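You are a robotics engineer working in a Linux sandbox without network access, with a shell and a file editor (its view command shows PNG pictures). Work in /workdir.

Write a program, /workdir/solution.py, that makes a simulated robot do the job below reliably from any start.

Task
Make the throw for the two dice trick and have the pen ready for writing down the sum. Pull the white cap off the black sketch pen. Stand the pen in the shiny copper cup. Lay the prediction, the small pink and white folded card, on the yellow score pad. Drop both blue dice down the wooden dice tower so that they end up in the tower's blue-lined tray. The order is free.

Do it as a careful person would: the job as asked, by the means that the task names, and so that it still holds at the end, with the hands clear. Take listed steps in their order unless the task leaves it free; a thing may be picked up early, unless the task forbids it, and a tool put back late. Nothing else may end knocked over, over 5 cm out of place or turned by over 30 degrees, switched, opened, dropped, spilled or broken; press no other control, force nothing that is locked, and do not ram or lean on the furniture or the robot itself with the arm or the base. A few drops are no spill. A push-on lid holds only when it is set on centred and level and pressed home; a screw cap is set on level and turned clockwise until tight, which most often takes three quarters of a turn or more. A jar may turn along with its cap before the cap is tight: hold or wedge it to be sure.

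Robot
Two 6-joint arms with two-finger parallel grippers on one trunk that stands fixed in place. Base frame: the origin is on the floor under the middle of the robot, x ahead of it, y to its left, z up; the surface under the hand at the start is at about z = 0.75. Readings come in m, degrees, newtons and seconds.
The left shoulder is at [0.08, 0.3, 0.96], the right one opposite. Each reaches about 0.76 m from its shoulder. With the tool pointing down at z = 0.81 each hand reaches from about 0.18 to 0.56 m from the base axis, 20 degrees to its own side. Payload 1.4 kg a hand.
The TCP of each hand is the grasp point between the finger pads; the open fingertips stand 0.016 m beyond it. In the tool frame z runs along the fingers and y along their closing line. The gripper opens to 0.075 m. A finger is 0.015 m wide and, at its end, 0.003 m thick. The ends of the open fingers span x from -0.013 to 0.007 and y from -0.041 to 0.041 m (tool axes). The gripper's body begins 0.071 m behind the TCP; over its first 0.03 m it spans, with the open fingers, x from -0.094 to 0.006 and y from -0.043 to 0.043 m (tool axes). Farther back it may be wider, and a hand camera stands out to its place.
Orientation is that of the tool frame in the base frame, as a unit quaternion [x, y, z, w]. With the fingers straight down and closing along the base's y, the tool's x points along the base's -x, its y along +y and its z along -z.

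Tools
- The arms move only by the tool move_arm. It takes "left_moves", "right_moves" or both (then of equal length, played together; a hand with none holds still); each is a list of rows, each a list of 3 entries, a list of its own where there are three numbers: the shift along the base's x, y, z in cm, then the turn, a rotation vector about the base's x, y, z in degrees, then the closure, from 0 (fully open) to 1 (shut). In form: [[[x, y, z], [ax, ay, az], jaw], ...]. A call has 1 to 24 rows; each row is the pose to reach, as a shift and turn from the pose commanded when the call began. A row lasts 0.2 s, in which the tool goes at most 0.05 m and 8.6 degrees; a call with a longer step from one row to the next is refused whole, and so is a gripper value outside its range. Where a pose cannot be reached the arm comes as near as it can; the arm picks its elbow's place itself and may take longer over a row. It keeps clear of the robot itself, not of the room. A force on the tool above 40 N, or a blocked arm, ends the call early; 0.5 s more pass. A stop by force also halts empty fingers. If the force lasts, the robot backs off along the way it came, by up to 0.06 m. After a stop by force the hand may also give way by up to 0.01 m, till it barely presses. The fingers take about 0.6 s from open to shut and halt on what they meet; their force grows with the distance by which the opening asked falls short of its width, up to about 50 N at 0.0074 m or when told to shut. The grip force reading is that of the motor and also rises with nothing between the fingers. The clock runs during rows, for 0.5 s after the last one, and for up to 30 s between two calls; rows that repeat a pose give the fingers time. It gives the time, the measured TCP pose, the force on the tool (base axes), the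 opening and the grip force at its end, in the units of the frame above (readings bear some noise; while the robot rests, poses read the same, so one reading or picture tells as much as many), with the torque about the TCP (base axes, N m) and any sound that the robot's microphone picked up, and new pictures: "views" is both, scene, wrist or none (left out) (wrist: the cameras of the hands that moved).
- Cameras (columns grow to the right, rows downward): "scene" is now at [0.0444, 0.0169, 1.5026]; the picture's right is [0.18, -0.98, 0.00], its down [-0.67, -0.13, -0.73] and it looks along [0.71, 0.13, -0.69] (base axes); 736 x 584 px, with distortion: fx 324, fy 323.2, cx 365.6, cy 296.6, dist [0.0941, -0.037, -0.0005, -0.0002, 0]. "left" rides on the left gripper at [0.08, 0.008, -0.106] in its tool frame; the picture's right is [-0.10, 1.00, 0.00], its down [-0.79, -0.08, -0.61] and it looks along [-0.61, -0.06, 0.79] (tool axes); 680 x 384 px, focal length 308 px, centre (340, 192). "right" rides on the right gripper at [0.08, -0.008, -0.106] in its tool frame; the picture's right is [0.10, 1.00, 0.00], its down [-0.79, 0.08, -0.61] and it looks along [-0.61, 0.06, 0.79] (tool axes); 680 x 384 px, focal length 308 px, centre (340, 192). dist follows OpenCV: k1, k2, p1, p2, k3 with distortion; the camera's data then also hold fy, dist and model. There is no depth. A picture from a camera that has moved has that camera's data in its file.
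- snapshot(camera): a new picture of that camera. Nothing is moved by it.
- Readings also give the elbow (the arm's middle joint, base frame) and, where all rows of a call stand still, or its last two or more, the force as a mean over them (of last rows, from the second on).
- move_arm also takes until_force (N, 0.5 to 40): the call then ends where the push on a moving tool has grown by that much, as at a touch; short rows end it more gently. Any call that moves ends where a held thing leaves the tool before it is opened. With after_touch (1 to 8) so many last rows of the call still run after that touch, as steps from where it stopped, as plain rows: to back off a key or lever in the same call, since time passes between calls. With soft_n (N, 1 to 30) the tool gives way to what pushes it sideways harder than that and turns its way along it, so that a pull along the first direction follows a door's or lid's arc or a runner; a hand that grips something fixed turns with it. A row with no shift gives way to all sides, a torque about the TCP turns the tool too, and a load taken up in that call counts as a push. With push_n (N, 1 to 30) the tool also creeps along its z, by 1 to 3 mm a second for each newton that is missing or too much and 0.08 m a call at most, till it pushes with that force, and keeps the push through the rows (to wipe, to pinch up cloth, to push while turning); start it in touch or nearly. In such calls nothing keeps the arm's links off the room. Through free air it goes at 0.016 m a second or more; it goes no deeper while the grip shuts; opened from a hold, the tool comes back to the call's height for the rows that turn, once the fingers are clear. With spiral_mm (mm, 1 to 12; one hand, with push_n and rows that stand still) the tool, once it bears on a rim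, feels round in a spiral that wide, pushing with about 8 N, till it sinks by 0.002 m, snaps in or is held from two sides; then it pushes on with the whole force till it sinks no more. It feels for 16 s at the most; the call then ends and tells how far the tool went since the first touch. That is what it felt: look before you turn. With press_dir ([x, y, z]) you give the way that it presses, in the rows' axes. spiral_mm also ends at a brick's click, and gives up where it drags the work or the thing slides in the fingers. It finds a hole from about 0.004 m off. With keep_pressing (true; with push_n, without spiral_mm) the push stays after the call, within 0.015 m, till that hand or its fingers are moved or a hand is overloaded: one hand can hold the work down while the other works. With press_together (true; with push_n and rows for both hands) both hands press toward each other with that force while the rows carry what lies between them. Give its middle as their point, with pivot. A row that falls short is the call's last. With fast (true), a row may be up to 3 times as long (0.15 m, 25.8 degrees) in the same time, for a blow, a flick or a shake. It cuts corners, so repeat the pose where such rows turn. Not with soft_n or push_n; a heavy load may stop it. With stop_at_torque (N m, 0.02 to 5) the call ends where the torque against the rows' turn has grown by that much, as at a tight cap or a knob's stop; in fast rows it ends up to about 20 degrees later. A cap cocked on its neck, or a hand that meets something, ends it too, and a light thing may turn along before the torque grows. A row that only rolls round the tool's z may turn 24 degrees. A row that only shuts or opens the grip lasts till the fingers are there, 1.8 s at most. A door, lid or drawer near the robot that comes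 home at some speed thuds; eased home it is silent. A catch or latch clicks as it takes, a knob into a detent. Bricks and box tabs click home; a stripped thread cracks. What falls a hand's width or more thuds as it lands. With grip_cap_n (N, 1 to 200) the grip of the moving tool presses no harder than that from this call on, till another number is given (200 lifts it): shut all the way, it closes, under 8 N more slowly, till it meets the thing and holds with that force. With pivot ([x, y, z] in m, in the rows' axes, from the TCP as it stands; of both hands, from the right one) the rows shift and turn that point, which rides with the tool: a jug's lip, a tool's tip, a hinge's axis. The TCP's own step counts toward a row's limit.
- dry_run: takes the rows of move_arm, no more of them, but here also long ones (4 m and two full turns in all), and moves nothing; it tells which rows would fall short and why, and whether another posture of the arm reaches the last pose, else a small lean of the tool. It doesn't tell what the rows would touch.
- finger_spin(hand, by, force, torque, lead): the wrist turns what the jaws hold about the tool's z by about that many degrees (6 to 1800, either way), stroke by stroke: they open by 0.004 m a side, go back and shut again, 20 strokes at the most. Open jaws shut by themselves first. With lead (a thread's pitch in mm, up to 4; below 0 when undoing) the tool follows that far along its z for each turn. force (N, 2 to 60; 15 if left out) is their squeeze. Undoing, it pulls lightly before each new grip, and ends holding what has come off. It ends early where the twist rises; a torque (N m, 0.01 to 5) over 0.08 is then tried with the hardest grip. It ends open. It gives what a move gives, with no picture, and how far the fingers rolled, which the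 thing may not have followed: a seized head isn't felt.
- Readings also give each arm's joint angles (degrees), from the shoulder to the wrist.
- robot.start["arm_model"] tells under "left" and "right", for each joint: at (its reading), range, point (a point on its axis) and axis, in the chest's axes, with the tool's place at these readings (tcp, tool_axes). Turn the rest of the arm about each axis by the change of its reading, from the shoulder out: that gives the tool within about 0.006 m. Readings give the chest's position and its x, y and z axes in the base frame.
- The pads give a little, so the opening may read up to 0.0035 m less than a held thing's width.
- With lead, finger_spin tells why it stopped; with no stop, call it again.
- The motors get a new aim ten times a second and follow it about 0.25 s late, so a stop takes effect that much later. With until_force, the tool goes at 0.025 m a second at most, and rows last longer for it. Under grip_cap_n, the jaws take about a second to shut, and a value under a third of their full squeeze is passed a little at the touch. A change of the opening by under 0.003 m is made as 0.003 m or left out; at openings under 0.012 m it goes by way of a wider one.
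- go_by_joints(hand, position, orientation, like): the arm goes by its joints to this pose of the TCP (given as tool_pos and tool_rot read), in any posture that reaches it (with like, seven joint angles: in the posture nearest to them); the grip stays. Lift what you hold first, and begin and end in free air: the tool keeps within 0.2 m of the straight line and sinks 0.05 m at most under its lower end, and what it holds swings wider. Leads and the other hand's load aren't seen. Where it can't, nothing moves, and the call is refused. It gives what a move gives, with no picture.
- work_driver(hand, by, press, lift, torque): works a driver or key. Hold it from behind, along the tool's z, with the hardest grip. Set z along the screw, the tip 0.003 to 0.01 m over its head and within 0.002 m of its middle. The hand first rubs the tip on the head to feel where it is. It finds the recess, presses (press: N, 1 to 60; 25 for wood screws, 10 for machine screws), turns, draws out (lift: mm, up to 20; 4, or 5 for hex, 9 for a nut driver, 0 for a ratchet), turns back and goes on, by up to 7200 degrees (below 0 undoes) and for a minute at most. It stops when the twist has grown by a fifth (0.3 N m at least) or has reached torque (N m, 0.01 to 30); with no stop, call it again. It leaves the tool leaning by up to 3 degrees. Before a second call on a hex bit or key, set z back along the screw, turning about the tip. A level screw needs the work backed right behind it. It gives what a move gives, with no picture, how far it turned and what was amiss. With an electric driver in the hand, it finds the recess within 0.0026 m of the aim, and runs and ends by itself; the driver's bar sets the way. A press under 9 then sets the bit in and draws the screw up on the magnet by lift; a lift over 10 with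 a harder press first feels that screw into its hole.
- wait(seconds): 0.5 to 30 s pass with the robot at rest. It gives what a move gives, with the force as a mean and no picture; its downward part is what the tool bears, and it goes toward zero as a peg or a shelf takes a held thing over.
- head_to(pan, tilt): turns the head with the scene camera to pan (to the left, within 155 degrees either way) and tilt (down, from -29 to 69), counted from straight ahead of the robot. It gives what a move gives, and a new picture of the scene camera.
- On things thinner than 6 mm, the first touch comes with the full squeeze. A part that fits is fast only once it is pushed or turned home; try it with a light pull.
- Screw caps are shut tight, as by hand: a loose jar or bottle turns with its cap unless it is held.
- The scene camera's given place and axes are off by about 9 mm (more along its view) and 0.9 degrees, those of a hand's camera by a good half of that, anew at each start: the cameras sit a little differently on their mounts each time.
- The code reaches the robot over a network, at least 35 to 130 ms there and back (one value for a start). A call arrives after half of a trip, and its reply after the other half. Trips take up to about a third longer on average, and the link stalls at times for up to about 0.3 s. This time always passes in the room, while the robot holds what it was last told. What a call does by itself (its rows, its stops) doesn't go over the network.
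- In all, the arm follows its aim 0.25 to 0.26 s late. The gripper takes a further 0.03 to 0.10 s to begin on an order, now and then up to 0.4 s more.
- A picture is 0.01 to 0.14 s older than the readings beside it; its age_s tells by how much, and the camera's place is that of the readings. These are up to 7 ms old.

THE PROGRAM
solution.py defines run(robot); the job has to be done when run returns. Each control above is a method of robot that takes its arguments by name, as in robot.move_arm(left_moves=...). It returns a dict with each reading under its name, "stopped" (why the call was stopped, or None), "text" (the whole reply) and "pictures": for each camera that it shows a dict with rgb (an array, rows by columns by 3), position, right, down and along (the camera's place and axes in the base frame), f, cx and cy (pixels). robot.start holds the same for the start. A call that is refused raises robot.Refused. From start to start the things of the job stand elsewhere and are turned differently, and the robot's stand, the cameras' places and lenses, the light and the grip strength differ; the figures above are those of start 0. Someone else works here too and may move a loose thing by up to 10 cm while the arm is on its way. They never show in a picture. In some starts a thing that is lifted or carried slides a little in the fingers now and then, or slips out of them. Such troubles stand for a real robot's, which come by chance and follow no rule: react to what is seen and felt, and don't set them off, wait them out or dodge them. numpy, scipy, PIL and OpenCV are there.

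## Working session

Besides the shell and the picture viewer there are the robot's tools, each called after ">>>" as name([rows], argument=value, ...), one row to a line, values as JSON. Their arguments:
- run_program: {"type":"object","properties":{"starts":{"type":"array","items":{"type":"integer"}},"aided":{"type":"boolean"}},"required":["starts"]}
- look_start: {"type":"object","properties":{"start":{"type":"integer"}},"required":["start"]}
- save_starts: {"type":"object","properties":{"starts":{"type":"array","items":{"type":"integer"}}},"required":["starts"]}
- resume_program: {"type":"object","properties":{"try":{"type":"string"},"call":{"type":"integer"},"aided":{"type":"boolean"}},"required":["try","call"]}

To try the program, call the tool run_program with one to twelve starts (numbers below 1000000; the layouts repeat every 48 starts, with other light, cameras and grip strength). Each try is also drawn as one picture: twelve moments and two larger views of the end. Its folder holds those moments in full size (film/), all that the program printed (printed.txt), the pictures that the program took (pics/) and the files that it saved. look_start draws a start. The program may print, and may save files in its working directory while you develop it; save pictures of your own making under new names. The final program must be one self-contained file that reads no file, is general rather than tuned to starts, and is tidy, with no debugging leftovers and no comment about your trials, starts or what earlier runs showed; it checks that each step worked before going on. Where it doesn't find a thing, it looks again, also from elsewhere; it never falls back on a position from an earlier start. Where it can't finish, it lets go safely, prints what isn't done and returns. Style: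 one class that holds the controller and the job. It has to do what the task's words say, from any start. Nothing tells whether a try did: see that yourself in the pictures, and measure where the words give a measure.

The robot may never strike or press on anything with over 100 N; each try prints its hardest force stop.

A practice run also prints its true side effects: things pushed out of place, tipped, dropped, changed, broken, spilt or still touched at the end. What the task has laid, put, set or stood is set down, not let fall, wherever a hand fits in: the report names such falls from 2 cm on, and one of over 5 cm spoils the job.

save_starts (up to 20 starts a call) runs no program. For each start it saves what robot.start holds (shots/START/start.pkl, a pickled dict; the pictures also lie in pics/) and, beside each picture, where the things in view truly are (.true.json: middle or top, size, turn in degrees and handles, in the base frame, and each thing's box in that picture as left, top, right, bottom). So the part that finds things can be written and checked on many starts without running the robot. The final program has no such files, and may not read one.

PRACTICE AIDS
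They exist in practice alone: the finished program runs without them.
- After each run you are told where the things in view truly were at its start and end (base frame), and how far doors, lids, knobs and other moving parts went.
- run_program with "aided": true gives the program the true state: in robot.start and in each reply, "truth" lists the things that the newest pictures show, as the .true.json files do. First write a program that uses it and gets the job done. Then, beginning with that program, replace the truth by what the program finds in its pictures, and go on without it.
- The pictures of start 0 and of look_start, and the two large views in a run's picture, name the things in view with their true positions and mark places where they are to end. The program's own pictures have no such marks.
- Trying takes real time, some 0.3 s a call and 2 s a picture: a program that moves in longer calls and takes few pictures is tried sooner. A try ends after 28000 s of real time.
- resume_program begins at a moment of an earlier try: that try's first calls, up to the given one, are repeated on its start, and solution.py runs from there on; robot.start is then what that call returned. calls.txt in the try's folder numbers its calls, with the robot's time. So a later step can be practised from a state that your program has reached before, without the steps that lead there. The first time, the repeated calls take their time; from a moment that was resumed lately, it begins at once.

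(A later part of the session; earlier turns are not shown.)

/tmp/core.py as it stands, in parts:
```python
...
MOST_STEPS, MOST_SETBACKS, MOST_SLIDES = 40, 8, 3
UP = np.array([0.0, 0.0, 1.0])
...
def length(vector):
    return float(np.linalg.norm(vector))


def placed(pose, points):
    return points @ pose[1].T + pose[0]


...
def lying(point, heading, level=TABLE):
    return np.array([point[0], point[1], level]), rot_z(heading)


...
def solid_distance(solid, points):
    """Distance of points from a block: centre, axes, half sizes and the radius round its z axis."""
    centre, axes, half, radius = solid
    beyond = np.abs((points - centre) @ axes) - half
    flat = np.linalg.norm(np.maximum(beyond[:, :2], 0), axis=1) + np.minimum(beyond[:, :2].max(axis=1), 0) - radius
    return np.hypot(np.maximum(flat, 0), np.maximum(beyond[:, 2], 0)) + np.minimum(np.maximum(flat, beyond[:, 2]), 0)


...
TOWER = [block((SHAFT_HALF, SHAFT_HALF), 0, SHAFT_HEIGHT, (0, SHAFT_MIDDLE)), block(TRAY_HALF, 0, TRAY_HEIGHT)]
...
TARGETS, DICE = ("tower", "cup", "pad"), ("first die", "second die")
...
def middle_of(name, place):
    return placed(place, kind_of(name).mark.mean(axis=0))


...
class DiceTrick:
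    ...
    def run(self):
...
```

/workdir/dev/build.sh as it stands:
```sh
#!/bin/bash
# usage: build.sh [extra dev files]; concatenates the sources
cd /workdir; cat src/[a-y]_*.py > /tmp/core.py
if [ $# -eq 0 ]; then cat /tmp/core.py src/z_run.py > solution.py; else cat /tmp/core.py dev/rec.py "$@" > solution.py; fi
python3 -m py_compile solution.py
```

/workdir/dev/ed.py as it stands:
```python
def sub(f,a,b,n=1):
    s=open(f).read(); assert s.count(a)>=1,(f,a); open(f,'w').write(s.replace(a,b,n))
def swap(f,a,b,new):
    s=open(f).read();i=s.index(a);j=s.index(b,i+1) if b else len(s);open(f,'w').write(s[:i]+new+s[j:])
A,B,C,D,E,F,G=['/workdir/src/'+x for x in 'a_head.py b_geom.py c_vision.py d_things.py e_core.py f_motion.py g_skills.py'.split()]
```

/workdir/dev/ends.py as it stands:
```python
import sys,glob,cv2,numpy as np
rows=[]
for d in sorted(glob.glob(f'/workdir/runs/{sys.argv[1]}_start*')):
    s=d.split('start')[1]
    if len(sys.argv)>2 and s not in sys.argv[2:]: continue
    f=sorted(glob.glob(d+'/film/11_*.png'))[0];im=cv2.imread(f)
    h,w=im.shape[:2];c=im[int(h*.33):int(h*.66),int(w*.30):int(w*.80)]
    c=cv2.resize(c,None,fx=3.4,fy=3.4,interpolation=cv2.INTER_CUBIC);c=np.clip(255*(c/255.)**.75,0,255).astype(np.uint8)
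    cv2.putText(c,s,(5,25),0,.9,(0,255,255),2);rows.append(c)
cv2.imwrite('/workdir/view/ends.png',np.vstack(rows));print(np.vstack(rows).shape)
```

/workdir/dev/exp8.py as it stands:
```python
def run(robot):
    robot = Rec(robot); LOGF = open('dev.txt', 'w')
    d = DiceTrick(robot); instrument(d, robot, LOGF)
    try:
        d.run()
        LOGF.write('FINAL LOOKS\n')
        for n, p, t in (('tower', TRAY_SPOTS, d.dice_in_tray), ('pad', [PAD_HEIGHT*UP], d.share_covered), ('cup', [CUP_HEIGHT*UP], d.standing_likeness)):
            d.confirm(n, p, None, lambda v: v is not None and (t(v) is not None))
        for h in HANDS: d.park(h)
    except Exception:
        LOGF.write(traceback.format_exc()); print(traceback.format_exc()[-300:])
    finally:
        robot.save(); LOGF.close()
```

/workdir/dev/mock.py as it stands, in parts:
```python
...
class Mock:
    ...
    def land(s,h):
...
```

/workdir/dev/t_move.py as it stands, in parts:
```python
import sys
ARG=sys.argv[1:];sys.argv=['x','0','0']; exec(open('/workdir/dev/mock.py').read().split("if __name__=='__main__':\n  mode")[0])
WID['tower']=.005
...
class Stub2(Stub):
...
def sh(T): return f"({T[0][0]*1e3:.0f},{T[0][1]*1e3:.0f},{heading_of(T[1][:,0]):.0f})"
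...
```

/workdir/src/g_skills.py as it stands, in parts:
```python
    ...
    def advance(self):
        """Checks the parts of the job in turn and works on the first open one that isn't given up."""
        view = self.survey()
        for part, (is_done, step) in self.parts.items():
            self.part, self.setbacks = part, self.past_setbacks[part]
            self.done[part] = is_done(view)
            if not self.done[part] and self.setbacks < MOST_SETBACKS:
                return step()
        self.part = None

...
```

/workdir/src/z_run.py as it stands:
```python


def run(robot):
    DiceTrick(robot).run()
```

```bash
cd /workdir; grep -n "dice_in_tray\|slide_tower\|better_place\|drop_die\|TROUBLE\|> search\|locate.*die.*True\|rake\|pick_up\|plan_guard" runs/056_start28815/dev.txt | cut -c1-150 | head -50; sed -n 1,200p dev/mock.py | cut -c1-220 | head -90
```

```text
27: dice_in_tray view15 -> [[[0.594, -0.09, 0.75]],1.238]  #15 0.1s
32: dice_in_tray view18 -> [[[0.59, -0.092, 0.75]],1.619]  #18 0.0s
37: dice_in_tray view23 -> [[[0.6, -0.094, 0.75]],1.055]  #23 0.0s
40:   > search tower #24
41:  > search first die #24
62:   locate first die [view38] -> True [672, -193, 750]h24 q=0.53 #38 0.5s
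66:  better_place first die -> [555, -129, 750]h-8  #38 1.3s
67:  > slide_tower [555, -129, 750]h-8 #39
92:  locate first die [view57] -> True [675, -191, 750]h43 q=0.79 #57 0.6s
98:   > search tower #58
99:  > search first die #58
101:  better_place first die ->   #57 0.0s
103:   > search first die #58
107:   locate first die [view59,view60]  -> True [676, -191, 750]h14 q=0.79 #60 0.6s
109:  plan_guard right -> [2.066,[590, -231, 817]h-259t75]  #60 0.5s
111:  plan_guard left -> [2.266,[550, -261, 812]h43t75]  #60 0.3s
113:  > pick_up first die [100] right [-5, -3, 18]h30t42 #61
117:   locate first die [view63,view64] -> True [677, -190, 750]h31 q=0.81 #64 0.4s
121:   locate first die [view69,view70] -> True [677, -188, 750]h37 q=0.77 #70 0.6s
126:  > drop_die right #74
137:   plan_guard left -> [3.479,[577, -247, 812]h74t75]  #85 0.6s
155: dice_in_tray view100 -> [[[0.534, -0.145, 0.75], [0.575, -0.196, 0.75]],2.865]  #100 0.1s
158:   > search tower #101
159:  > slide_tower [619, -67, 749]h-9 #101
"""usage: mock.py seed0 seed1 [mode] ; kinematic mock with stubbed vision. mode: m=moves, s=slips, v=verbose"""
exec(open('/workdir/dev/t_find.py').read().split("if __name__")[0])
exec(open('/workdir/dev/rec.py').read())
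import io,contextlib
START=pickle.load(open('/workdir/shots/1/start.pkl','rb'))
WID={'die':.017,'card':.008,'pen':.0067,'barrel':.0067,'cap':.0086}
class Mock:
    class Refused(Exception): pass
    def __init__(s,layout,rng,mode):
        s.start=START;s.rng=rng;s.mode=mode;s.t=0;s.log=[0];s.hits=Counter();s.notes=[]
        s.q={h:np.delete(np.array(START[h+'_joint angles'],float),2) for h in HANDS};s.cmd={h:forward(h,s.q[h]) for h in HANDS}
        s.w={h:.075 for h in HANDS};s.P={k:tplaces(layout,k)[0] for k in('tower','cup','pad','pen','card')}
        s.P['a die'],s.P['b die']=tplaces(layout,'die');s.H={};s.got=Counter();s.moves=2*('m' in mode);s.slips=1*('s' in mode)
    def reading(s,stopped=None):
        r={'stopped':stopped,'text':'','pictures':START['pictures'],'time':s.t};s.log.append(0)
        for h in HANDS: r[h+'_joint angles']=np.insert(s.q[h],2,0);r[h+'_width']=s.w[h];r[h+'_force']=0
        return r
    def wait(s,seconds): s.t+=seconds;return s.reading()
    def land(s,h):
        n,g=s.H.pop(h);p=chain(forward(h,s.q[h]),undo(g))
        if any(m==n for m,_ in s.H.values()): return
        m=middle_of(n,p);k=n.split()[-1]
        if k=='die' and m[2]>.955 and abs(placed(undo(s.P['tower']),m)[:2]-[0,SHAFT_MIDDLE]).max()<.035: s.got['tower']+=1
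        elif k=='card' and length((m-s.P['pad'][0])[:2])<.04: s.got['pad']+=1
        elif k=='barrel' and p[1][2,0]>.8 and length((m-s.P['cup'][0])[:2])<.03: s.got['cup']+=1
        else:
            if p[0][2]>.77: s.notes.append(f'fall {n} {p[0][2]-.75:.2f}')
            hd=heading_of(p[1][:,0]);q=lying(m-rot_z(hd)@kind_of(n).mark.mean(0),hd);s.P[n]=q
            if p[0][2]>.79: s.displace(n,.03,.1)
    def displace(s,n,a,b):
        for _ in range(200):
            old=s.P[n];m=middle_of(n,old)+s.rng.uniform(a,b)*rot_z(s.rng.uniform(0,360))[:,0];hd=heading_of(old[1][:,0])+s.rng.uniform(-35,35)
            q=lying(m-rot_z(hd)@kind_of(n).mark.mean(0),hd);pts=np.vstack(body_of(n,q)+[middle_of(n,q)[None]])
            if .3<m[0] and range_from(hands_by_range(m)[0],m)<.72 and abs(m[1])<.47 and all(solid_distance(so,pts).min()>.015 for o in s.P if o!=n for so in bounds(o,s.P[o])):
                s.P[n]=q;s.notes.append(f'moved {n} {m[:2].round(2)}');return
    def move_arm(s,left_moves=None,right_moves=None,views=None):
        h='left' if left_moves else 'right';rows=left_moves or right_moves;p0,a0=s.cmd[h];assert 0<len(rows)<=24
        prev=s.cmd[h];s.t+=.5
        for sh,tu,j in rows:
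            c=(p0+np.array(sh)/100,rot_vector(np.array(tu,float))@a0);s.t+=.2
            if length(c[0]-prev[0])>.05 or length(turn_between(prev[1],c[1]))>8.6: raise s.Refused('step')
            prev=s.cmd[h]=c;aim=inverse(h,*c)
            if aim is None: s.hits['unreach']+=1;continue
            before=forward(h,s.q[h]);s.q[h]=np.clip(s.q[h],aim-JOINT_FRICTION,aim+JOINT_FRICTION);pose=forward(h,s.q[h])
            tip=placed(pose,PINCH);want=.075*(1-j)
            if want>.02 and h in s.H: s.land(h)
            if j==1 and s.w[h]>.02:
                held={n:chain(forward(o,s.q[o]),undo(g)) for o,(n,g) in s.H.items()}
                for n,p in {**s.P,**held}.items():
                    if n.split()[-1] in WID and min(solid_distance(so,tip[None])[0] for so in bounds(n,p))<.006:
                        s.P.pop(n,None);g=chain(undo(p),pose)
                        if n=='pen' and n in held: s.H['right']=('barrel',s.H['right'][1]);n,g='cap',chain(undo(CAP_SEAT),g)
                        s.H[h]=(n,g);break
            s.w[h]=WID[s.H[h][0].split()[-1]] if h in s.H else want
            sp=arm_spheres(h,s.q[h],hand_spheres(s.w[h],s.d.mount(h)));o=HANDS[h=='left']
            for n,p in list(s.P.items()):
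                gap=min((solid_distance(so,sp[:,:3])-sp[:,3]).min() for so in bounds(n,p))
                if n.endswith('die') and j==1 and h not in s.H and gap<.004: s.P[n]=(p[0]+(pose[0]-before[0])*[1,1,0],p[1])
                elif gap<-.002 and not(n=='card' and s.w[h]>.02): s.hits[f"{n}#{len(s.log)}"]+=1
                if s.moves and n!='tower' and length(tip-middle_of(n,p))<.09 and pose[0][2]<before[0][2]-.003 and s.rng.random()<.05 and length((tip-middle_of(n,p))[:2])<.06: s.moves-=1;s.displace(n,.07,.1)
            so=arm_spheres(o,s.q[o],hand_spheres(s.w[o],s.d.mount(o)))
            if (cdist(sp[:,:3],so[:,:3])-sp[:,3:]-so[:,3]).min()<0: s.hits['partner']+=1
            if (sp[:,2]-sp[:,3]).min()<.742: s.hits['table']+=1
            if s.slips and h in s.H and pose[0][2]>.79 and s.rng.random()<.008: s.slips-=1;s.land(h);s.w[h]=0;return s.reading('left the tool')
        return s.reading()
class Stub(DiceTrick):
    def prepare(s):
        s.robot.d=s
        for h in HANDS: s.drive(h,[solve(h,np.array([0.27,0.3*SIDE[h],0.93]),tool_axes(0)),PARKED])
        s.clutter=np.zeros(MAP_SHAPE,bool);s.room=None
    def look(s,h,calibrate=True): s.send(h,[s.aim[h]]*2);return {}
    def look_ahead(s): return {}
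    def truth(s,n):
        P=s.robot.P
        if n in DICE:
            c=[p for k,p in P.items() if k.endswith('die') and not any(o in DICE and o!=n and length(q[0]-p[0])<.012 for o,q in s.places.items())]
            return min(c,key=lambda p:length(p[0]-s.places[n][0]) if n in s.places else 0,default=None)
        return P.get(n) or (P.get('pen') if n=='barrel' else None)
    def without_others(s,n,v): return []
    def locate(s,n,views,turns=0):
        p=s.truth(n)
        if p is not None: s.places[n]=(p[0]+s.robot.rng.normal(0,.0007,3)*[1,1,0],p[1])
        return p is not None
    def is_faint(s,n,v,sharpness,least): return True
    def anchor(s,h): s.aim[h]=s.read_joints(h);s.robot.cmd[h]=forward(h,s.aim[h])
    def survey(s):
        for h in HANDS: s.park(h)
        s.places={}
        for n in("tower","cup","pad",*DICE,*(["pen"] if s.capped else ["barrel","cap"]),"card"): s.locate(n,[])
        taken=np.zeros(MAP_SHAPE,bool);P=map_points(np.argwhere(~taken))+0.001*UP
```

```bash
cd /workdir; sed -n 90,110p dev/mock.py | cut -c1-200; cat > dev/t_esc4.py <<'E'
import sys
A4=sys.argv[1:];sys.argv=['x','[]'];exec(open('/workdir/dev/t_move.py').read().split("if __name__=='__main__':\n  for lay")[0])
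ESC=[(68,-110),(-68,-110),(0,-147),(85,-60),(-85,-60),(30,-165)]
HEAD=np.array([.044,0,1.5])
class Stub3(Stub2):
    def truth(s,n):
        p=Stub2.truth(s,n);T=s.robot.P.get('tower')
        if n in DICE and p is not None and T is not None and n not in s.places:
            line=np.linspace(p[0]+.012*UP,HEAD,200)
            if min(solid_distance((placed(T,(b.min(0)+b.max(0))/2),T[1],np.ptp(b,axis=0)/2,0.),line).min() for b in TOWER)<0.002: return None
        return p
for lay in eval(A4[0]):
  res=[]
  for k,e in enumerate(ESC):
    if (k+lay)%2: continue
    M=Mock(lay,np.random.default_rng(0),'');M.x0=middle_of('pen',M.P['pen'])[0]-.11;d=Stub3(M);d.parts={k:v for k,v in d.parts.items() if 'tower' in k}
    T0=M.P['tower'];land=M.land;st={'n':0,'slides':0}
    def land2(h):
        g=M.got['tower'];land(h)
        if M.got['tower']==2 and g==1 and not st['n']:
            st['n']=1;M.got['tower']=1;M.P['x die']=lying(placed(M.P['tower'],np.array([*e,0])/1e3),37*k);st['at']=M.P['x die'][0]
    M.land=land2;sl=d.slide_tower
    def slide(*a,**k): st['slides']+=1;sl(*a,**k)
    d.slide_tower=slide;out=io.StringIO();t0=time.process_time()
    with contextlib.redirect_stdout(out): d.run()
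    S=Counter(l[9:] for l in out.getvalue().splitlines() if l.startswith('Setb'));ok=M.got['tower']==2 and length(M.P['tower'][0]-T0[0])<.02
    res.append(f"{k}:ok{st['slides']}" + (str(dict(M.hits)) if M.hits else '') if ok else f"{k}:FAIL s{st['slides']} got{M.got['tower']} at{(st.get('at',UP)[:2]*1e3).round()} off{length(M.P['tower'][0]-T0[0])*1e3:.0f} {dict(S)} {time.process_time()-t0:.0f}s")
  print(lay,sh(T0),*res,flush=True)
E
(timeout 560 python3 dev/t_esc4.py "range(0,45,2)" > /tmp/esc_a.txt 2>&1 &) ; timeout 560 python3 dev/t_esc4.py "range(1,45,2)" > /tmp/esc_b.txt 2>&1; cat /tmp/esc_a.txt /tmp/esc_b.txt | cut -c1-330
```

```text
        taken=np.zeros(MAP_SHAPE,bool);P=map_points(np.argwhere(~taken))+0.001*UP
        for so in s.obstacles(): taken|=(solid_distance(so,P)<0.002).reshape(MAP_SHAPE)
        taken|=((P[:,0]<.27)|(P[:,0]>.85)|(abs(P[:,1])>.5)).reshape(MAP_SHAPE);s.room=map_distance(taken);return {}
    def dice_in_tray(s,v): return [UP*0.01*i for i in range(min(2,s.robot.got["tower"]))]
    def share_covered(s,v): return s.robot.got['pad']
    def standing_likeness(s,v): return s.robot.got['cup']
    def refit_held(s,*a,**k): return 0
def fit_place(n,v,m,h): return 0,M.P.get('pen') or lying(m,0)
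def likeness(*a): return float('pen' in M.P)
if __name__=='__main__':
  mode=(sys.argv+[''])[3]
  for seed in range(int(sys.argv[1]),int(sys.argv[2])):
    M=Mock(seed%20,np.random.default_rng(seed),mode);d=Stub(M);out=io.StringIO()
    if 'v' in mode: instrument(d,M,sys.stdout)
    with contextlib.redirect_stdout(out): d.run()
    ok=[M.got[k] for k in('tower','pad','cup')]==[2,1,1];S=Counter(l[9:] for l in out.getvalue().splitlines() if l.startswith('Setb'))
    if not ok or M.hits or 'q' not in mode: print(seed,'ok' if ok else 'FAIL',f'{M.t:.0f}s',dict(M.hits) or '',dict(S) or '',*M.notes,flush=True)
0 (635,-199,-105) 0:ok0 2:FAIL s1 got2 at[ 493. -161.] off124 {'The truth value of an array with more than one element is ambiguous. Use a.any() or a.all()': 35} 102s 4:ok0
1 (677,-336,23) 1:FAIL s2 got2 at[ 474. -452.] off195 {'The truth value of an array with more than one element is ambiguous. Use a.any() or a.all()': 32} 103s 3:FAIL s1 got1 at[ 619. -382.] off150 {'not enough values to unpack (expected 2, got 1)': 35} 110s 5:FAIL s1 got2 at[ 579. -493.] off150 {'The truth value of an array with
```

```bash
cd /workdir; cat > /tmp/e3.py <<'E'
exec(open('/workdir/dev/ed.py').read())
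sub(G,'''            self.done[part] = is_done(view)
            if not self.done[part] and self.setbacks < MOST_SETBACKS:
                return step()
''','''            if self.setbacks < MOST_SETBACKS:
                self.done[part] = is_done(view)
                if not self.done[part]:
                    return step()
''')
sub(G,'Checks the parts of the job in turn and works on the first open one that isn\'t given up.','Checks in turn the parts of the job that aren\'t given up, and works on the first open one.')
sub('/workdir/dev/mock.py','return [UP*0.01*i for i in range(min(2,s.robot.got["tower"]))]','return [],1.5*s.robot.got["tower"]')
E
python3 /tmp/e3.py
(timeout 570 python3 dev/t_esc4.py "range(0,45,2)" > /tmp/esc_a.txt 2>&1 &) ; timeout 570 python3 dev/t_esc4.py "range(1,45,2)" > /tmp/esc_b.txt 2>&1; cat /tmp/esc_a.txt /tmp/esc_b.txt | cut -c1-330
```

```text
0 (635,-199,-105) 0:ok0 2:ok2 4:ok0
2 (617,-331,26) 0:ok4 2:ok4 4:ok2
4 (566,-239,-38) 0:ok2 2:ok2 4:ok0
6 (602,-287,19) 0:ok2 2:ok2 4:ok0
8 (672,-285,-179) 0:ok2 2:ok4 4:ok4
1 (677,-336,23) 1:ok4 3:FAIL s4 got1 at[ 619. -382.] off3 {'the first die is nowhere to be seen': 2} 69s 5:ok2
3 (546,-247,-133) 1:ok2 3:ok0 5:ok0
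5 (601,-247,-107) 1:ok2 3:ok0 5:ok0
7 (610,-76,-69) 1:ok4 3:ok0 5:ok0
9 (503,-290,-136) 1:ok2 3:ok0 5:ok0
```

```bash
cd /workdir; pkill -f t_esc4; dev/build.sh dev/exp8.py; cat dev/sum.sh
```

```text
#!/bin/bash
# usage: sum.sh NNN ; one line of events for each start of a batch
for r in /workdir/runs/$1_*; do echo -n "${r##*start}: "; awk '/FINAL LOOKS/{exit} /> drop_die/{on=1;printf "drop %s ",$3} /> survey/{on=0} on&&/plan_guard/{split($4,a,",");printf "g%s; ",substr(a[1],2)} /> shift|> rake|> slide_tower/{printf "%s %s; ",$2,$3} /TROUBLE/{printf "%s; ",$0} /count_dice/{c=c $4} /standing_l/{s=s " " $4} END{print "| counts " c " | stand" s}' $r/dev.txt | cut -c1-600; done
```

>>> run_program(starts=[28800,28803,28809,28810,28813,28814,28816,28817])

```text
start 28800: the program ran to its end; ended at 632 s after 245 calls; force stops 0; side effects: none; picture: runs/057_start28800/film.png
truly, at the start (base frame, m): black sketch pen middle [0.445, 0.144, 0.755], turned -85.0 degrees; copper cup top [0.396, 0.354, 0.754], turned -2.0 degrees; folded card middle [0.582, 0.338, 0.75], turned 8.0 degrees; score pad middle [0.733, 0.208, 0.754], turned -98.0 degrees; blue die middle [0.531, 0.08, 0.759], turned -82.0 degrees; dice tower middle [0.635, -0.199, 0.865], turned -105.0 degrees; blue die middle [0.721, 0.028, 0.759], turned 0.0 degrees; conjuring cup middle [0.396, 0.354, 0.79], turned -2.0 degrees; pen cap middle [0.44, 0.201, 0.755], turned -85.0 degrees; folded card leaf middle [0.583, 0.331, 0.764], turned to 0.3 degrees (shut -50.0, open 120.0); paper drawer middle [0.529, -0.5, 0.643], slid to 0.0 (shut 0.0, open 0.3); dice drawer middle [0.529, 0.6, 0.643], slid to 0.0 (shut 0.0, open 0.3)
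truly, at the end (base frame, m): black sketch pen middle [0.398, 0.329, 0.815], turned -103.0 degrees; copper cup top [0.396, 0.354, 0.754], turned -2.0 degrees; folded card middle [0.727, 0.222, 0.758], turned 3.0 degrees; score pad middle [0.733, 0.208, 0.754], turned -98.0 degrees; blue die middle [0.565, -0.188, 0.765], turned -93.0 degrees; dice tower middle [0.635, -0.199, 0.865], turned -105.0 degrees; blue die middle [0.529, -0.171, 0.765], turned -13.0 degrees; conjuring cup middle [0.396, 0.354, 0.79], turned -2.0 degrees; dice tray middle [0.445, 0.785, 0.769], turned -88.0 degrees
truly, parts that move: folded card leaf turns from -50 (shut) to 120 (open) degrees: 0.3 at the start, -1.8 to 3.8 on the way, 0.6 at the end; paper drawer slides from 0 (shut) to 300 (open) mm: 0 at the start, 0 to 0 on the way, 0 at the end; dice drawer slides from 0 (shut) to 300 (open) mm: 0 at the start, 0 to 0 on the way, 0 at the end; card box tongue turns from 0 (shut) to 95 (open) degrees: -7 at the start, -7 to -7 on the way, -7 at the end; card box flap turns from 0 (shut) to 90 (open) degrees: 37 at the start, 37 to 37 on the way, 37 at the end
Setback: the left hand missed the card
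Done: both dice down the tower, into its tray
Done: the tower in its place
Done: the card on the pad
Done: the cap off the pen and the pen in the cup

start 28803: the program ran to its end; ended at 507 s after 193 calls; force stops 0; side effects: none; picture: runs/057_start28803/film.png
truly, at the start (base frame, m): black sketch pen middle [0.395, 0.094, 0.755], turned -85.0 degrees; copper cup top [0.444, 0.274, 0.754], turned -100.0 degrees; folded card middle [0.53, 0.216, 0.75], turned -170.0 degrees; score pad middle [0.664, 0.194, 0.754], turned 114.0 degrees; blue die middle [0.427, -0.042, 0.759], turned -93.0 degrees; dice tower middle [0.546, -0.247, 0.865], turned -133.0 degrees; blue die middle [0.56, 0.069, 0.759], turned -114.0 degrees; conjuring cup middle [0.444, 0.274, 0.79], turned -100.0 degrees; folded card leaf middle [0.529, 0.223, 0.764], turned to 0.3 degrees (shut -50.0, open 120.0); pen cap middle [0.39, 0.151, 0.755], turned -85.0 degrees; dice drawer middle [0.479, 0.55, 0.643], slid to 0.0 (shut 0.0, open 0.3); paper drawer middle [0.479, -0.55, 0.643], slid to 0.0 (shut 0.0, open 0.3); white die middle [0.585, 0.645, 0.758], turned -40.0 degrees
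truly, at the end (base frame, m): black sketch pen middle [0.448, 0.3, 0.816], turned 100.0 degrees; folded card middle [0.672, 0.195, 0.758], turned 117.0 degrees; score pad middle [0.664, 0.194, 0.754], turned 114.0 degrees; blue die middle [0.494, -0.154, 0.765], turned 169.0 degrees; dice tower middle [0.546, -0.247, 0.865], turned -133.0 degrees; blue die middle [0.514, -0.199, 0.765], turned 67.0 degrees; dice tray middle [0.395, 0.735, 0.769], turned -88.0 degrees; conjuring cup middle [0.444, 0.274, 0.79], turned -100.0 degrees
truly, parts that move: folded card leaf turns from -50 (shut) to 120 (open) degrees: 0.3 at the start, 0.3 to 1.6 on the way, 0.3 at the end; dice drawer slides from 0 (shut) to 300 (open) mm: 0 at the start, 0 to 0 on the way, 0 at the end; paper drawer slides from 0 (shut) to 300 (open) mm: 0 at the start, 0 to 0 on the way, 0 at the end; card box tongue turns from 0 (shut) to 95 (open) degrees: -7 at the start, -7 to -7 on the way, -7 at the end; card box flap turns from 0 (shut) to 90 (open) degrees: 37 at the start, 37 to 37 on the way, 37 at the end
Done: both dice down the tower, into its tray
Done: the tower in its place
Done: the card on the pad
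Done: the cap off the pen and the pen in the cup

start 28809: the program ran to its end; ended at 512 s after 194 calls; force stops 0; side effects: none; picture: runs/057_start28809/film.png
truly, at the start (base frame, m): black sketch pen middle [0.345, 0.144, 0.755], turned -85.0 degrees; folded card middle [0.457, 0.293, 0.75], turned -50.0 degrees; score pad middle [0.654, 0.107, 0.754], turned 137.0 degrees; blue die middle [0.459, 0.159, 0.759], turned 101.0 degrees; dice tower middle [0.503, -0.29, 0.865], turned -136.0 degrees; blue die middle [0.502, 0.05, 0.759], turned -105.0 degrees; folded card leaf middle [0.452, 0.289, 0.764], turned to 0.3 degrees (shut -50.0, open 120.0); conjuring cup middle [0.301, 0.359, 0.79], turned 77.0 degrees; pen cap middle [0.34, 0.201, 0.755], turned -85.0 degrees; paper drawer middle [0.429, -0.5, 0.643], slid to 0.0 (shut 0.0, open 0.3)
truly, at the end (base frame, m): black sketch pen middle [0.3, 0.359, 0.818], turned -102.0 degrees; copper cup top [0.301, 0.359, 0.754], turned 77.0 degrees; folded card middle [0.666, 0.13, 0.758], turned -9.0 degrees; score pad middle [0.654, 0.107, 0.754], turned 137.0 degrees; blue die middle [0.451, -0.201, 0.765], turned -88.0 degrees; dice tower middle [0.503, -0.29, 0.865], turned -137.0 degrees; blue die middle [0.493, -0.315, 0.765], turned -153.0 degrees; conjuring cup middle [0.301, 0.359, 0.79], turned 77.0 degrees; dice tray middle [0.345, 0.785, 0.769], turned -88.0 degrees; dice drawer middle [0.429, 0.6, 0.643], slid to 0.0 (shut 0.0, open 0.3); coin middle [0.46, -0.75, 0.751], turned -90.0 degrees; paper drawer middle [0.429, -0.5, 0.643], slid to 0.0 (shut 0.0, open 0.3); white die middle [0.5, 0.75, 0.758], turned -78.0 degrees; coin middle [0.485, -0.722, 0.751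], turned -10.0 degrees; white die middle [0.535, 0.695, 0.758], turned -40.0 degrees
truly, parts that move: folded card leaf turns from -50 (shut) to 120 (open) degrees: 0.3 at the start, 0.3 to 2.7 on the way, 0.7 at the end; paper drawer slides from 0 (shut) to 300 (open) mm: 0 at the start, 0 to 0 on the way, 0 at the end; dice drawer slides from 0 (shut) to 300 (open) mm: 0 at the start, 0 to 0 on the way, 0 at the end; card box tongue turns from 0 (shut) to 95 (open) degrees: -7 at the start, -7 to -7 on the way, -7 at the end; card box flap turns from 0 (shut) to 90 (open) degrees: 37 at the start, 37 to 37 on the way, 37 at the end; card box right tab turns from 90 (shut) to 95 (open) degrees: 80 at the start, 80 to 80 on the way, 80 at the end; dice cage turns from 0 (shut) to 180 (open) degrees: 0 at the start, 0 to 0 on the way, 0 at the end; number nine tile turns from 0 (shut) to 118 (open) degrees: -0 at the start, -0 to -0 on the way, -0 at the end
Done: both dice down the tower, into its tray
Done: the tower in its place
Done: the card on the pad
Done: the cap off the pen and the pen in the cup

start 28810: the program ran to its end; ended at 506 s after 189 calls; force stops 0; side effects: none; picture: runs/057_start28810/film.png
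truly, at the start (base frame, m): black sketch pen middle [0.345, 0.094, 0.755], turned -85.0 degrees; folded card middle [0.496, 0.291, 0.75], turned -71.0 degrees; score pad middle [0.538, 0.067, 0.754], turned -72.0 degrees; blue die middle [0.398, -0.063, 0.759], turned -93.0 degrees; dice tower middle [0.513, -0.266, 0.865], turned -128.0 degrees; blue die middle [0.657, 0.02, 0.759], turned 118.0 degrees; conjuring cup middle [0.304, 0.322, 0.79], turned 8.0 degrees; folded card leaf middle [0.489, 0.289, 0.764], turned to 0.3 degrees (shut -50.0, open 120.0); pen cap middle [0.34, 0.151, 0.755], turned -85.0 degrees; dice drawer middle [0.429, 0.55, 0.643], slid to 0.0 (shut 0.0, open 0.3); white die middle [0.535, 0.645, 0.758], turned -40.0 degrees; card box tongue middle [0.794, -0.236, 0.769], turned to -7.0 degrees (shut 0.0, open 95.0); card box flap middle [0.793, -0.235, 0.758], turned to 37.0 degrees (shut 0.0, open 90.0); card box middle [0.824, -0.277, 0.76], turned -144.0 degrees
truly, at the end (base frame, m): black sketch pen middle [0.302, 0.324, 0.818], turned -99.0 degrees; copper cup top [0.304, 0.322, 0.754], turned 8.0 degrees; folded card middle [0.532, 0.076, 0.758], turned -1.0 degrees; score pad middle [0.538, 0.067, 0.754], turned -72.0 degrees; blue die middle [0.476, -0.262, 0.765], turned -42.0 degrees; dice tower middle [0.513, -0.266, 0.865], turned -128.0 degrees; blue die middle [0.455, -0.232, 0.765], turned -127.0 degrees; conjuring cup middle [0.304, 0.322, 0.79], turned 8.0 degrees; dice tray middle [0.345, 0.735, 0.769], turned -88.0 degrees; dice drawer middle [0.429, 0.55, 0.643], slid to 0.0 (shut 0.0, open 0.3); paper drawer middle [0.429, -0.55, 0.643], slid to 0.0 (shut 0.0, open 0.3); white die middle [0.5, 0.7, 0.758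], turned -78.0 degrees; white die middle [0.535, 0.645, 0.758], turned -40.0 degrees; coin middle [0.46, -0.8, 0.751], turned -90.0 degrees
truly, parts that move: folded card leaf turns from -50 (shut) to 120 (open) degrees: 0.3 at the start, 0.3 to 4.7 on the way, 0.8 at the end; dice drawer slides from 0 (shut) to 300 (open) mm: 0 at the start, 0 to 0 on the way, 0 at the end; card box tongue turns from 0 (shut) to 95 (open) degrees: -7 at the start, -7 to -7 on the way, -7 at the end; card box flap turns from 0 (shut) to 90 (open) degrees: 37 at the start, 37 to 37 on the way, 37 at the end; paper drawer slides from 0 (shut) to 300 (open) mm: 0 at the start, 0 to 0 on the way, 0 at the end; number nine tile turns from 0 (shut) to 118 (open) degrees: -0 at the start, -0 to -0 on the way, -0 at the end; number eight tile turns from 0 (shut) to 118 (open) degrees: -0 at the start, -0 to -0 on the way, -0 at the end
Done: both dice down the tower, into its tray
Done: the tower in its place
Done: the card on the pad
Done: the cap off the pen and the pen in the cup

start 28813: the program ran to its end; ended at 551 s after 210 calls; force stops 0; side effects: none; picture: runs/057_start28813/film.png
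truly, at the start (base frame, m): black sketch pen middle [0.445, 0.044, 0.755], turned -85.0 degrees; copper cup top [0.359, 0.101, 0.754], turned -54.0 degrees; folded card middle [0.571, 0.172, 0.75], turned -60.0 degrees; score pad middle [0.659, 0.034, 0.754], turned 6.0 degrees; blue die middle [0.599, -0.084, 0.759], turned 133.0 degrees; dice tower middle [0.615, -0.374, 0.865], turned -155.0 degrees; blue die middle [0.761, -0.121, 0.759], turned -137.0 degrees; conjuring cup middle [0.359, 0.101, 0.79], turned -54.0 degrees; pen cap middle [0.44, 0.101, 0.755], turned -85.0 degrees; folded card leaf middle [0.564, 0.168, 0.764], turned to 0.3 degrees (shut -50.0, open 120.0); dice drawer middle [0.529, 0.5, 0.643], slid to 0.0 (shut 0.0, open 0.3); white die middle [0.635, 0.595, 0.758], turned -40.0 degrees; dice tray middle [0.445, 0.685, 0.769], turned -88.0 degrees; paper drawer middle [0.529, -0.6, 0.643], slid to 0.0 (shut 0.0, open 0.3); white die middle [0.6, 0.65, 0.758], turned -78.0 degrees
truly, at the end (base frame, m): black sketch pen middle [0.359, 0.101, 0.818], turned 83.0 degrees; copper cup top [0.359, 0.101, 0.754], turned -54.0 degrees; score pad middle [0.659, 0.034, 0.754], turned 6.0 degrees; blue die middle [0.617, -0.339, 0.765], turned 119.0 degrees; dice tower middle [0.615, -0.374, 0.865], turned -155.0 degrees; blue die middle [0.595, -0.333, 0.765], turned -60.0 degrees; dice tray middle [0.445, 0.685, 0.769], turned -88.0 degrees
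truly, parts that move: folded card leaf turns from -50 (shut) to 120 (open) degrees: 0.3 at the start, 0.3 to 2.9 on the way, 0.8 at the end; dice drawer slides from 0 (shut) to 300 (open) mm: 0 at the start, 0 to 0 on the way, 0 at the end; paper drawer slides from 0 (shut) to 300 (open) mm: 0 at the start, 0 to 0 on the way, 0 at the end; card box right tab turns from 90 (shut) to 95 (open) degrees: 80 at the start, 80 to 80 on the way, 80 at the end; card box tongue turns from 0 (shut) to 95 (open) degrees: -7 at the start, -7 to -7 on the way, -7 at the end; card box flap turns from 0 (shut) to 90 (open) degrees: 37 at the start, 37 to 37 on the way, 37 at the end; dice cage turns from 0 (shut) to 180 (open) degrees: 0 at the start, 0 to 0 on the way, 0 at the end; number nine tile turns from 0 (shut) to 118 (open) degrees: -0 at the start, -0 to -0 on the way, -0 at the end
Done: both dice down the tower, into its tray
Done: the tower in its place
Done: the card on the pad
Done: the cap off the pen and the pen in the cup

start 28814: the program ran to its end; ended at 789 s after 309 calls; force stops 0; side effects: none; picture: runs/057_start28814/film.png
truly, at the start (base frame, m): black sketch pen middle [0.395, 0.144, 0.755], turned -85.0 degrees; copper cup top [0.397, 0.401, 0.754], turned 20.0 degrees; folded card middle [0.483, 0.341, 0.75], turned 178.0 degrees; score pad middle [0.602, 0.087, 0.754], turned -97.0 degrees; blue die middle [0.47, 0.052, 0.759], turned -29.0 degrees; dice tower middle [0.635, -0.225, 0.865], turned -177.0 degrees; blue die middle [0.549, -0.046, 0.759], turned -157.0 degrees; conjuring cup middle [0.397, 0.401, 0.79], turned 20.0 degrees; folded card leaf middle [0.484, 0.349, 0.764], turned to 0.3 degrees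 (shut -50.0, open 120.0); pen cap middle [0.39, 0.201, 0.755], turned -85.0 degrees; paper drawer middle [0.479, -0.5, 0.643], slid to 0.0 (shut 0.0, open 0.3)
truly, at the end (base frame, m): black sketch pen middle [0.395, 0.401, 0.818], turned -100.0 degrees; copper cup top [0.397, 0.401, 0.754], turned 20.0 degrees; folded card middle [0.581, 0.078, 0.758], turned 131.0 degrees; score pad middle [0.602, 0.087, 0.754], turned -97.0 degrees; blue die middle [0.616, -0.112, 0.765], turned -122.0 degrees; dice tower middle [0.634, -0.225, 0.865], turned -178.0 degrees; blue die middle [0.665, -0.138, 0.765], turned -85.0 degrees; conjuring cup middle [0.397, 0.401, 0.79], turned 20.0 degrees; dice tray middle [0.395, 0.785, 0.769], turned -88.0 degrees
truly, parts that move: folded card leaf turns from -50 (shut) to 120 (open) degrees: 0.3 at the start, 0.3 to 2.7 on the way, 0.7 at the end; paper drawer slides from 0 (shut) to 300 (open) mm: 0 at the start, 0 to 0 on the way, 0 at the end; card box tongue turns from 0 (shut) to 95 (open) degrees: -7 at the start, -7 to -7 on the way, -7 at the end; card box flap turns from 0 (shut) to 90 (open) degrees: 37 at the start, 37 to 37 on the way, 37 at the end; number nine tile turns from 0 (shut) to 118 (open) degrees: -0 at the start, -0 to -0 on the way, -0 at the end; dice drawer slides from 0 (shut) to 300 (open) mm: 0 at the start, 0 to 0 on the way, 0 at the end; card box right tab turns from 90 (shut) to 95 (open) degrees: 80 at the start, 80 to 80 on the way, 80 at the end; dice cage turns from 0 (shut) to 180 (open) degrees: 0 at the start, 0 to 0 on the way, 0 at the end
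Done: both dice down the tower, into its tray
Done: the tower in its place
Done: the card on the pad
Done: the cap off the pen and the pen in the cup

start 28816: the program ran to its end; ended at 604 s after 231 calls; force stops 0; side effects: none; picture: runs/057_start28816/film.png
truly, at the start (base frame, m): black sketch pen middle [0.395, 0.144, 0.755], turned -85.0 degrees; copper cup top [0.537, 0.302, 0.754], turned -3.0 degrees; folded card middle [0.526, 0.384, 0.75], turned 64.0 degrees; score pad middle [0.674, 0.137, 0.754], turned -178.0 degrees; blue die middle [0.528, 0.068, 0.759], turned -163.0 degrees; dice tower middle [0.562, -0.244, 0.865], turned -178.0 degrees; blue die middle [0.684, -0.015, 0.759], turned 100.0 degrees; pen cap middle [0.39, 0.201, 0.755], turned -85.0 degrees; conjuring cup middle [0.537, 0.302, 0.79], turned -3.0 degrees; folded card leaf middle [0.532, 0.381, 0.764], turned to 0.3 degrees (shut -50.0, open 120.0); paper drawer middle [0.479, -0.5, 0.643], slid to 0.0 (shut 0.0, open 0.3); dice drawer middle [0.479, 0.6, 0.643], slid to 0.0 (shut 0.0, open 0.3)
truly, at the end (base frame, m): black sketch pen middle [0.539, 0.306, 0.818], turned 118.0 degrees; copper cup top [0.537, 0.302, 0.754], turned -3.0 degrees; folded card middle [0.66, 0.152, 0.758], turned 100.0 degrees; score pad middle [0.674, 0.137, 0.754], turned -178.0 degrees; blue die middle [0.567, -0.13, 0.765], turned 175.0 degrees; dice tower middle [0.562, -0.244, 0.865], turned -178.0 degrees; blue die middle [0.528, -0.139, 0.765], turned 119.0 degrees; dice tray middle [0.395, 0.785, 0.769], turned -88.0 degrees; dice drawer middle [0.479, 0.6, 0.643], slid to 0.0 (shut 0.0, open 0.3)
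truly, parts that move: folded card leaf turns from -50 (shut) to 120 (open) degrees: 0.3 at the start, -5.9 to 1.3 on the way, -4 at the end; paper drawer slides from 0 (shut) to 300 (open) mm: 0 at the start, 0 to 0 on the way, 0 at the end; dice drawer slides from 0 (shut) to 300 (open) mm: 0 at the start, 0 to 0 on the way, 0 at the end; card box tongue turns from 0 (shut) to 95 (open) degrees: -7 at the start, -7 to -7 on the way, -7 at the end; card box flap turns from 0 (shut) to 90 (open) degrees: 37 at the start, 37 to 37 on the way, 37 at the end; number nine tile turns from 0 (shut) to 118 (open) degrees: -0 at the start, -0 to -0 on the way, -0 at the end; number eight tile turns from 0 (shut) to 118 (open) degrees: -0 at the start, -0 to -0 on the way, -0 at the end; card box right tab turns from 90 (shut) to 95 (open) degrees: 80 at the start, 80 to 80 on the way, 80 at the end
Done: both dice down the tower, into its tray
Done: the tower in its place
Done: the card on the pad
Done: the cap off the pen and the pen in the cup

start 28817: the program ran to its end; ended at 957 s after 364 calls; force stops 0; side effects: none; picture: runs/057_start28817/film.png
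truly, at the start (base frame, m): black sketch pen middle [0.395, 0.094, 0.755], turned -85.0 degrees; folded card middle [0.458, 0.107, 0.75], turned -164.0 degrees; score pad middle [0.627, 0.242, 0.754], turned -31.0 degrees; blue die middle [0.436, -0.142, 0.759], turned -173.0 degrees; dice tower middle [0.543, -0.335, 0.865], turned -30.0 degrees; blue die middle [0.657, -0.074, 0.759], turned 131.0 degrees; conjuring cup middle [0.325, 0.256, 0.79], turned 53.0 degrees; pen cap middle [0.39, 0.151, 0.755], turned -85.0 degrees; folded card leaf middle [0.456, 0.114, 0.764], turned to 0.3 degrees (shut -50.0, open 120.0); dice drawer middle [0.479, 0.55, 0.643], slid to 0.0 (shut 0.0, open 0.3); paper drawer middle [0.479, -0.55, 0.643], slid to 0.0 (shut 0.0, open 0.3); white die middle [0.585, 0.645, 0.758], turned -40.0 degrees
truly, at the end (base frame, m): black sketch pen middle [0.306, 0.241, 0.815], turned -125.0 degrees; copper cup top [0.325, 0.256, 0.754], turned 53.0 degrees; folded card middle [0.613, 0.226, 0.758], turned 134.0 degrees; score pad middle [0.627, 0.242, 0.754], turned -31.0 degrees; blue die middle [0.449, -0.396, 0.765], turned -65.0 degrees; dice tower middle [0.529, -0.326, 0.865], turned -29.0 degrees; blue die middle [0.464, -0.414, 0.765], turned 97.0 degrees; dice tray middle [0.395, 0.735, 0.769], turned -88.0 degrees; conjuring cup middle [0.325, 0.256, 0.79], turned 53.0 degrees; dice drawer middle [0.479, 0.55, 0.643], slid to 0.0 (shut 0.0, open 0.3); paper drawer middle [0.479, -0.55, 0.643], slid to 0.0 (shut 0.0, open 0.3)
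truly, parts that move: folded card leaf turns from -50 (shut) to 120 (open) degrees: 0.3 at the start, 0.3 to 5.1 on the way, 0.6 at the end; dice drawer slides from 0 (shut) to 300 (open) mm: 0 at the start, 0 to 0 on the way, 0 at the end; paper drawer slides from 0 (shut) to 300 (open) mm: 0 at the start, 0 to 0 on the way, 0 at the end; card box tongue turns from 0 (shut) to 95 (open) degrees: -7 at the start, -7 to -7 on the way, -7 at the end; card box flap turns from 0 (shut) to 90 (open) degrees: 37 at the start, 37 to 37 on the way, 37 at the end; number nine tile turns from 0 (shut) to 118 (open) degrees: -0 at the start, -0 to -0 on the way, -0 at the end; card box right tab turns from 90 (shut) to 95 (open) degrees: 80 at the start, 80 to 80 on the way, 80 at the end; dice cage turns from 0 (shut) to 180 (open) degrees: 0 at the start, 0 to 0 on the way, 0 at the end
Done: both dice down the tower, into its tray
Done: the tower in its place
Done: the card on the pad
Done: the cap off the pen and the pen in the cup
```

```bash
cd /workdir; dev/sum.sh 057 | head -120
```

```text
28800: drop right g1.93; shift first; shift first; rake first; drop right g1.93; TROUBLE the left hand missed the card #132; | counts  | stand 0.3241 0.8711
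28803: drop right g1.93; drop right g1.93; | counts  | stand 0.9039
28809: drop right g1.93; drop right g1.93; | counts  | stand 1
28810: drop right g1.93; drop right g1.93; | counts  | stand 1
28813: drop right g9.902; shift first; shift first; rake first; drop right g9.793; | counts  | stand 1
28814: drop right g3.907; drop right g3.848; slide_tower [573,; slide_tower [513,; drop right g2.137; slide_tower [572,; slide_tower [631,; | counts  | stand 0.9651
28816: drop right g1.93; shift first; drop right g1.93; | counts  | stand 0.8136
28817: drop left g2.43; shift first; drop left g2.43; slide_tower [447,; slide_tower [349,; slide_tower [439,; slide_tower [534,; | counts  | stand 0.375 0.7434
```

```bash
cd /workdir; cat dev/build.sh; wc -l src/*.py; python3 dev/ends.py 057 28813 28817 28814 2>&1 | tail -3
```

```text
#!/bin/bash
# usage: build.sh [extra dev files]; concatenates the sources
cd /workdir; cat src/[a-y]_*.py > /tmp/core.py
if [ $# -eq 0 ]; then cat /tmp/core.py src/z_run.py > solution.py; else cat /tmp/core.py dev/rec.py "$@" > solution.py; fi
python3 -m py_compile solution.py
   72 src/a_head.py
  224 src/b_geom.py
  192 src/c_vision.py
  291 src/d_things.py
  303 src/e_core.py
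  167 src/f_motion.py
  613 src/g_skills.py
    4 src/z_run.py
 1866 total
(1347, 1088, 3)
```

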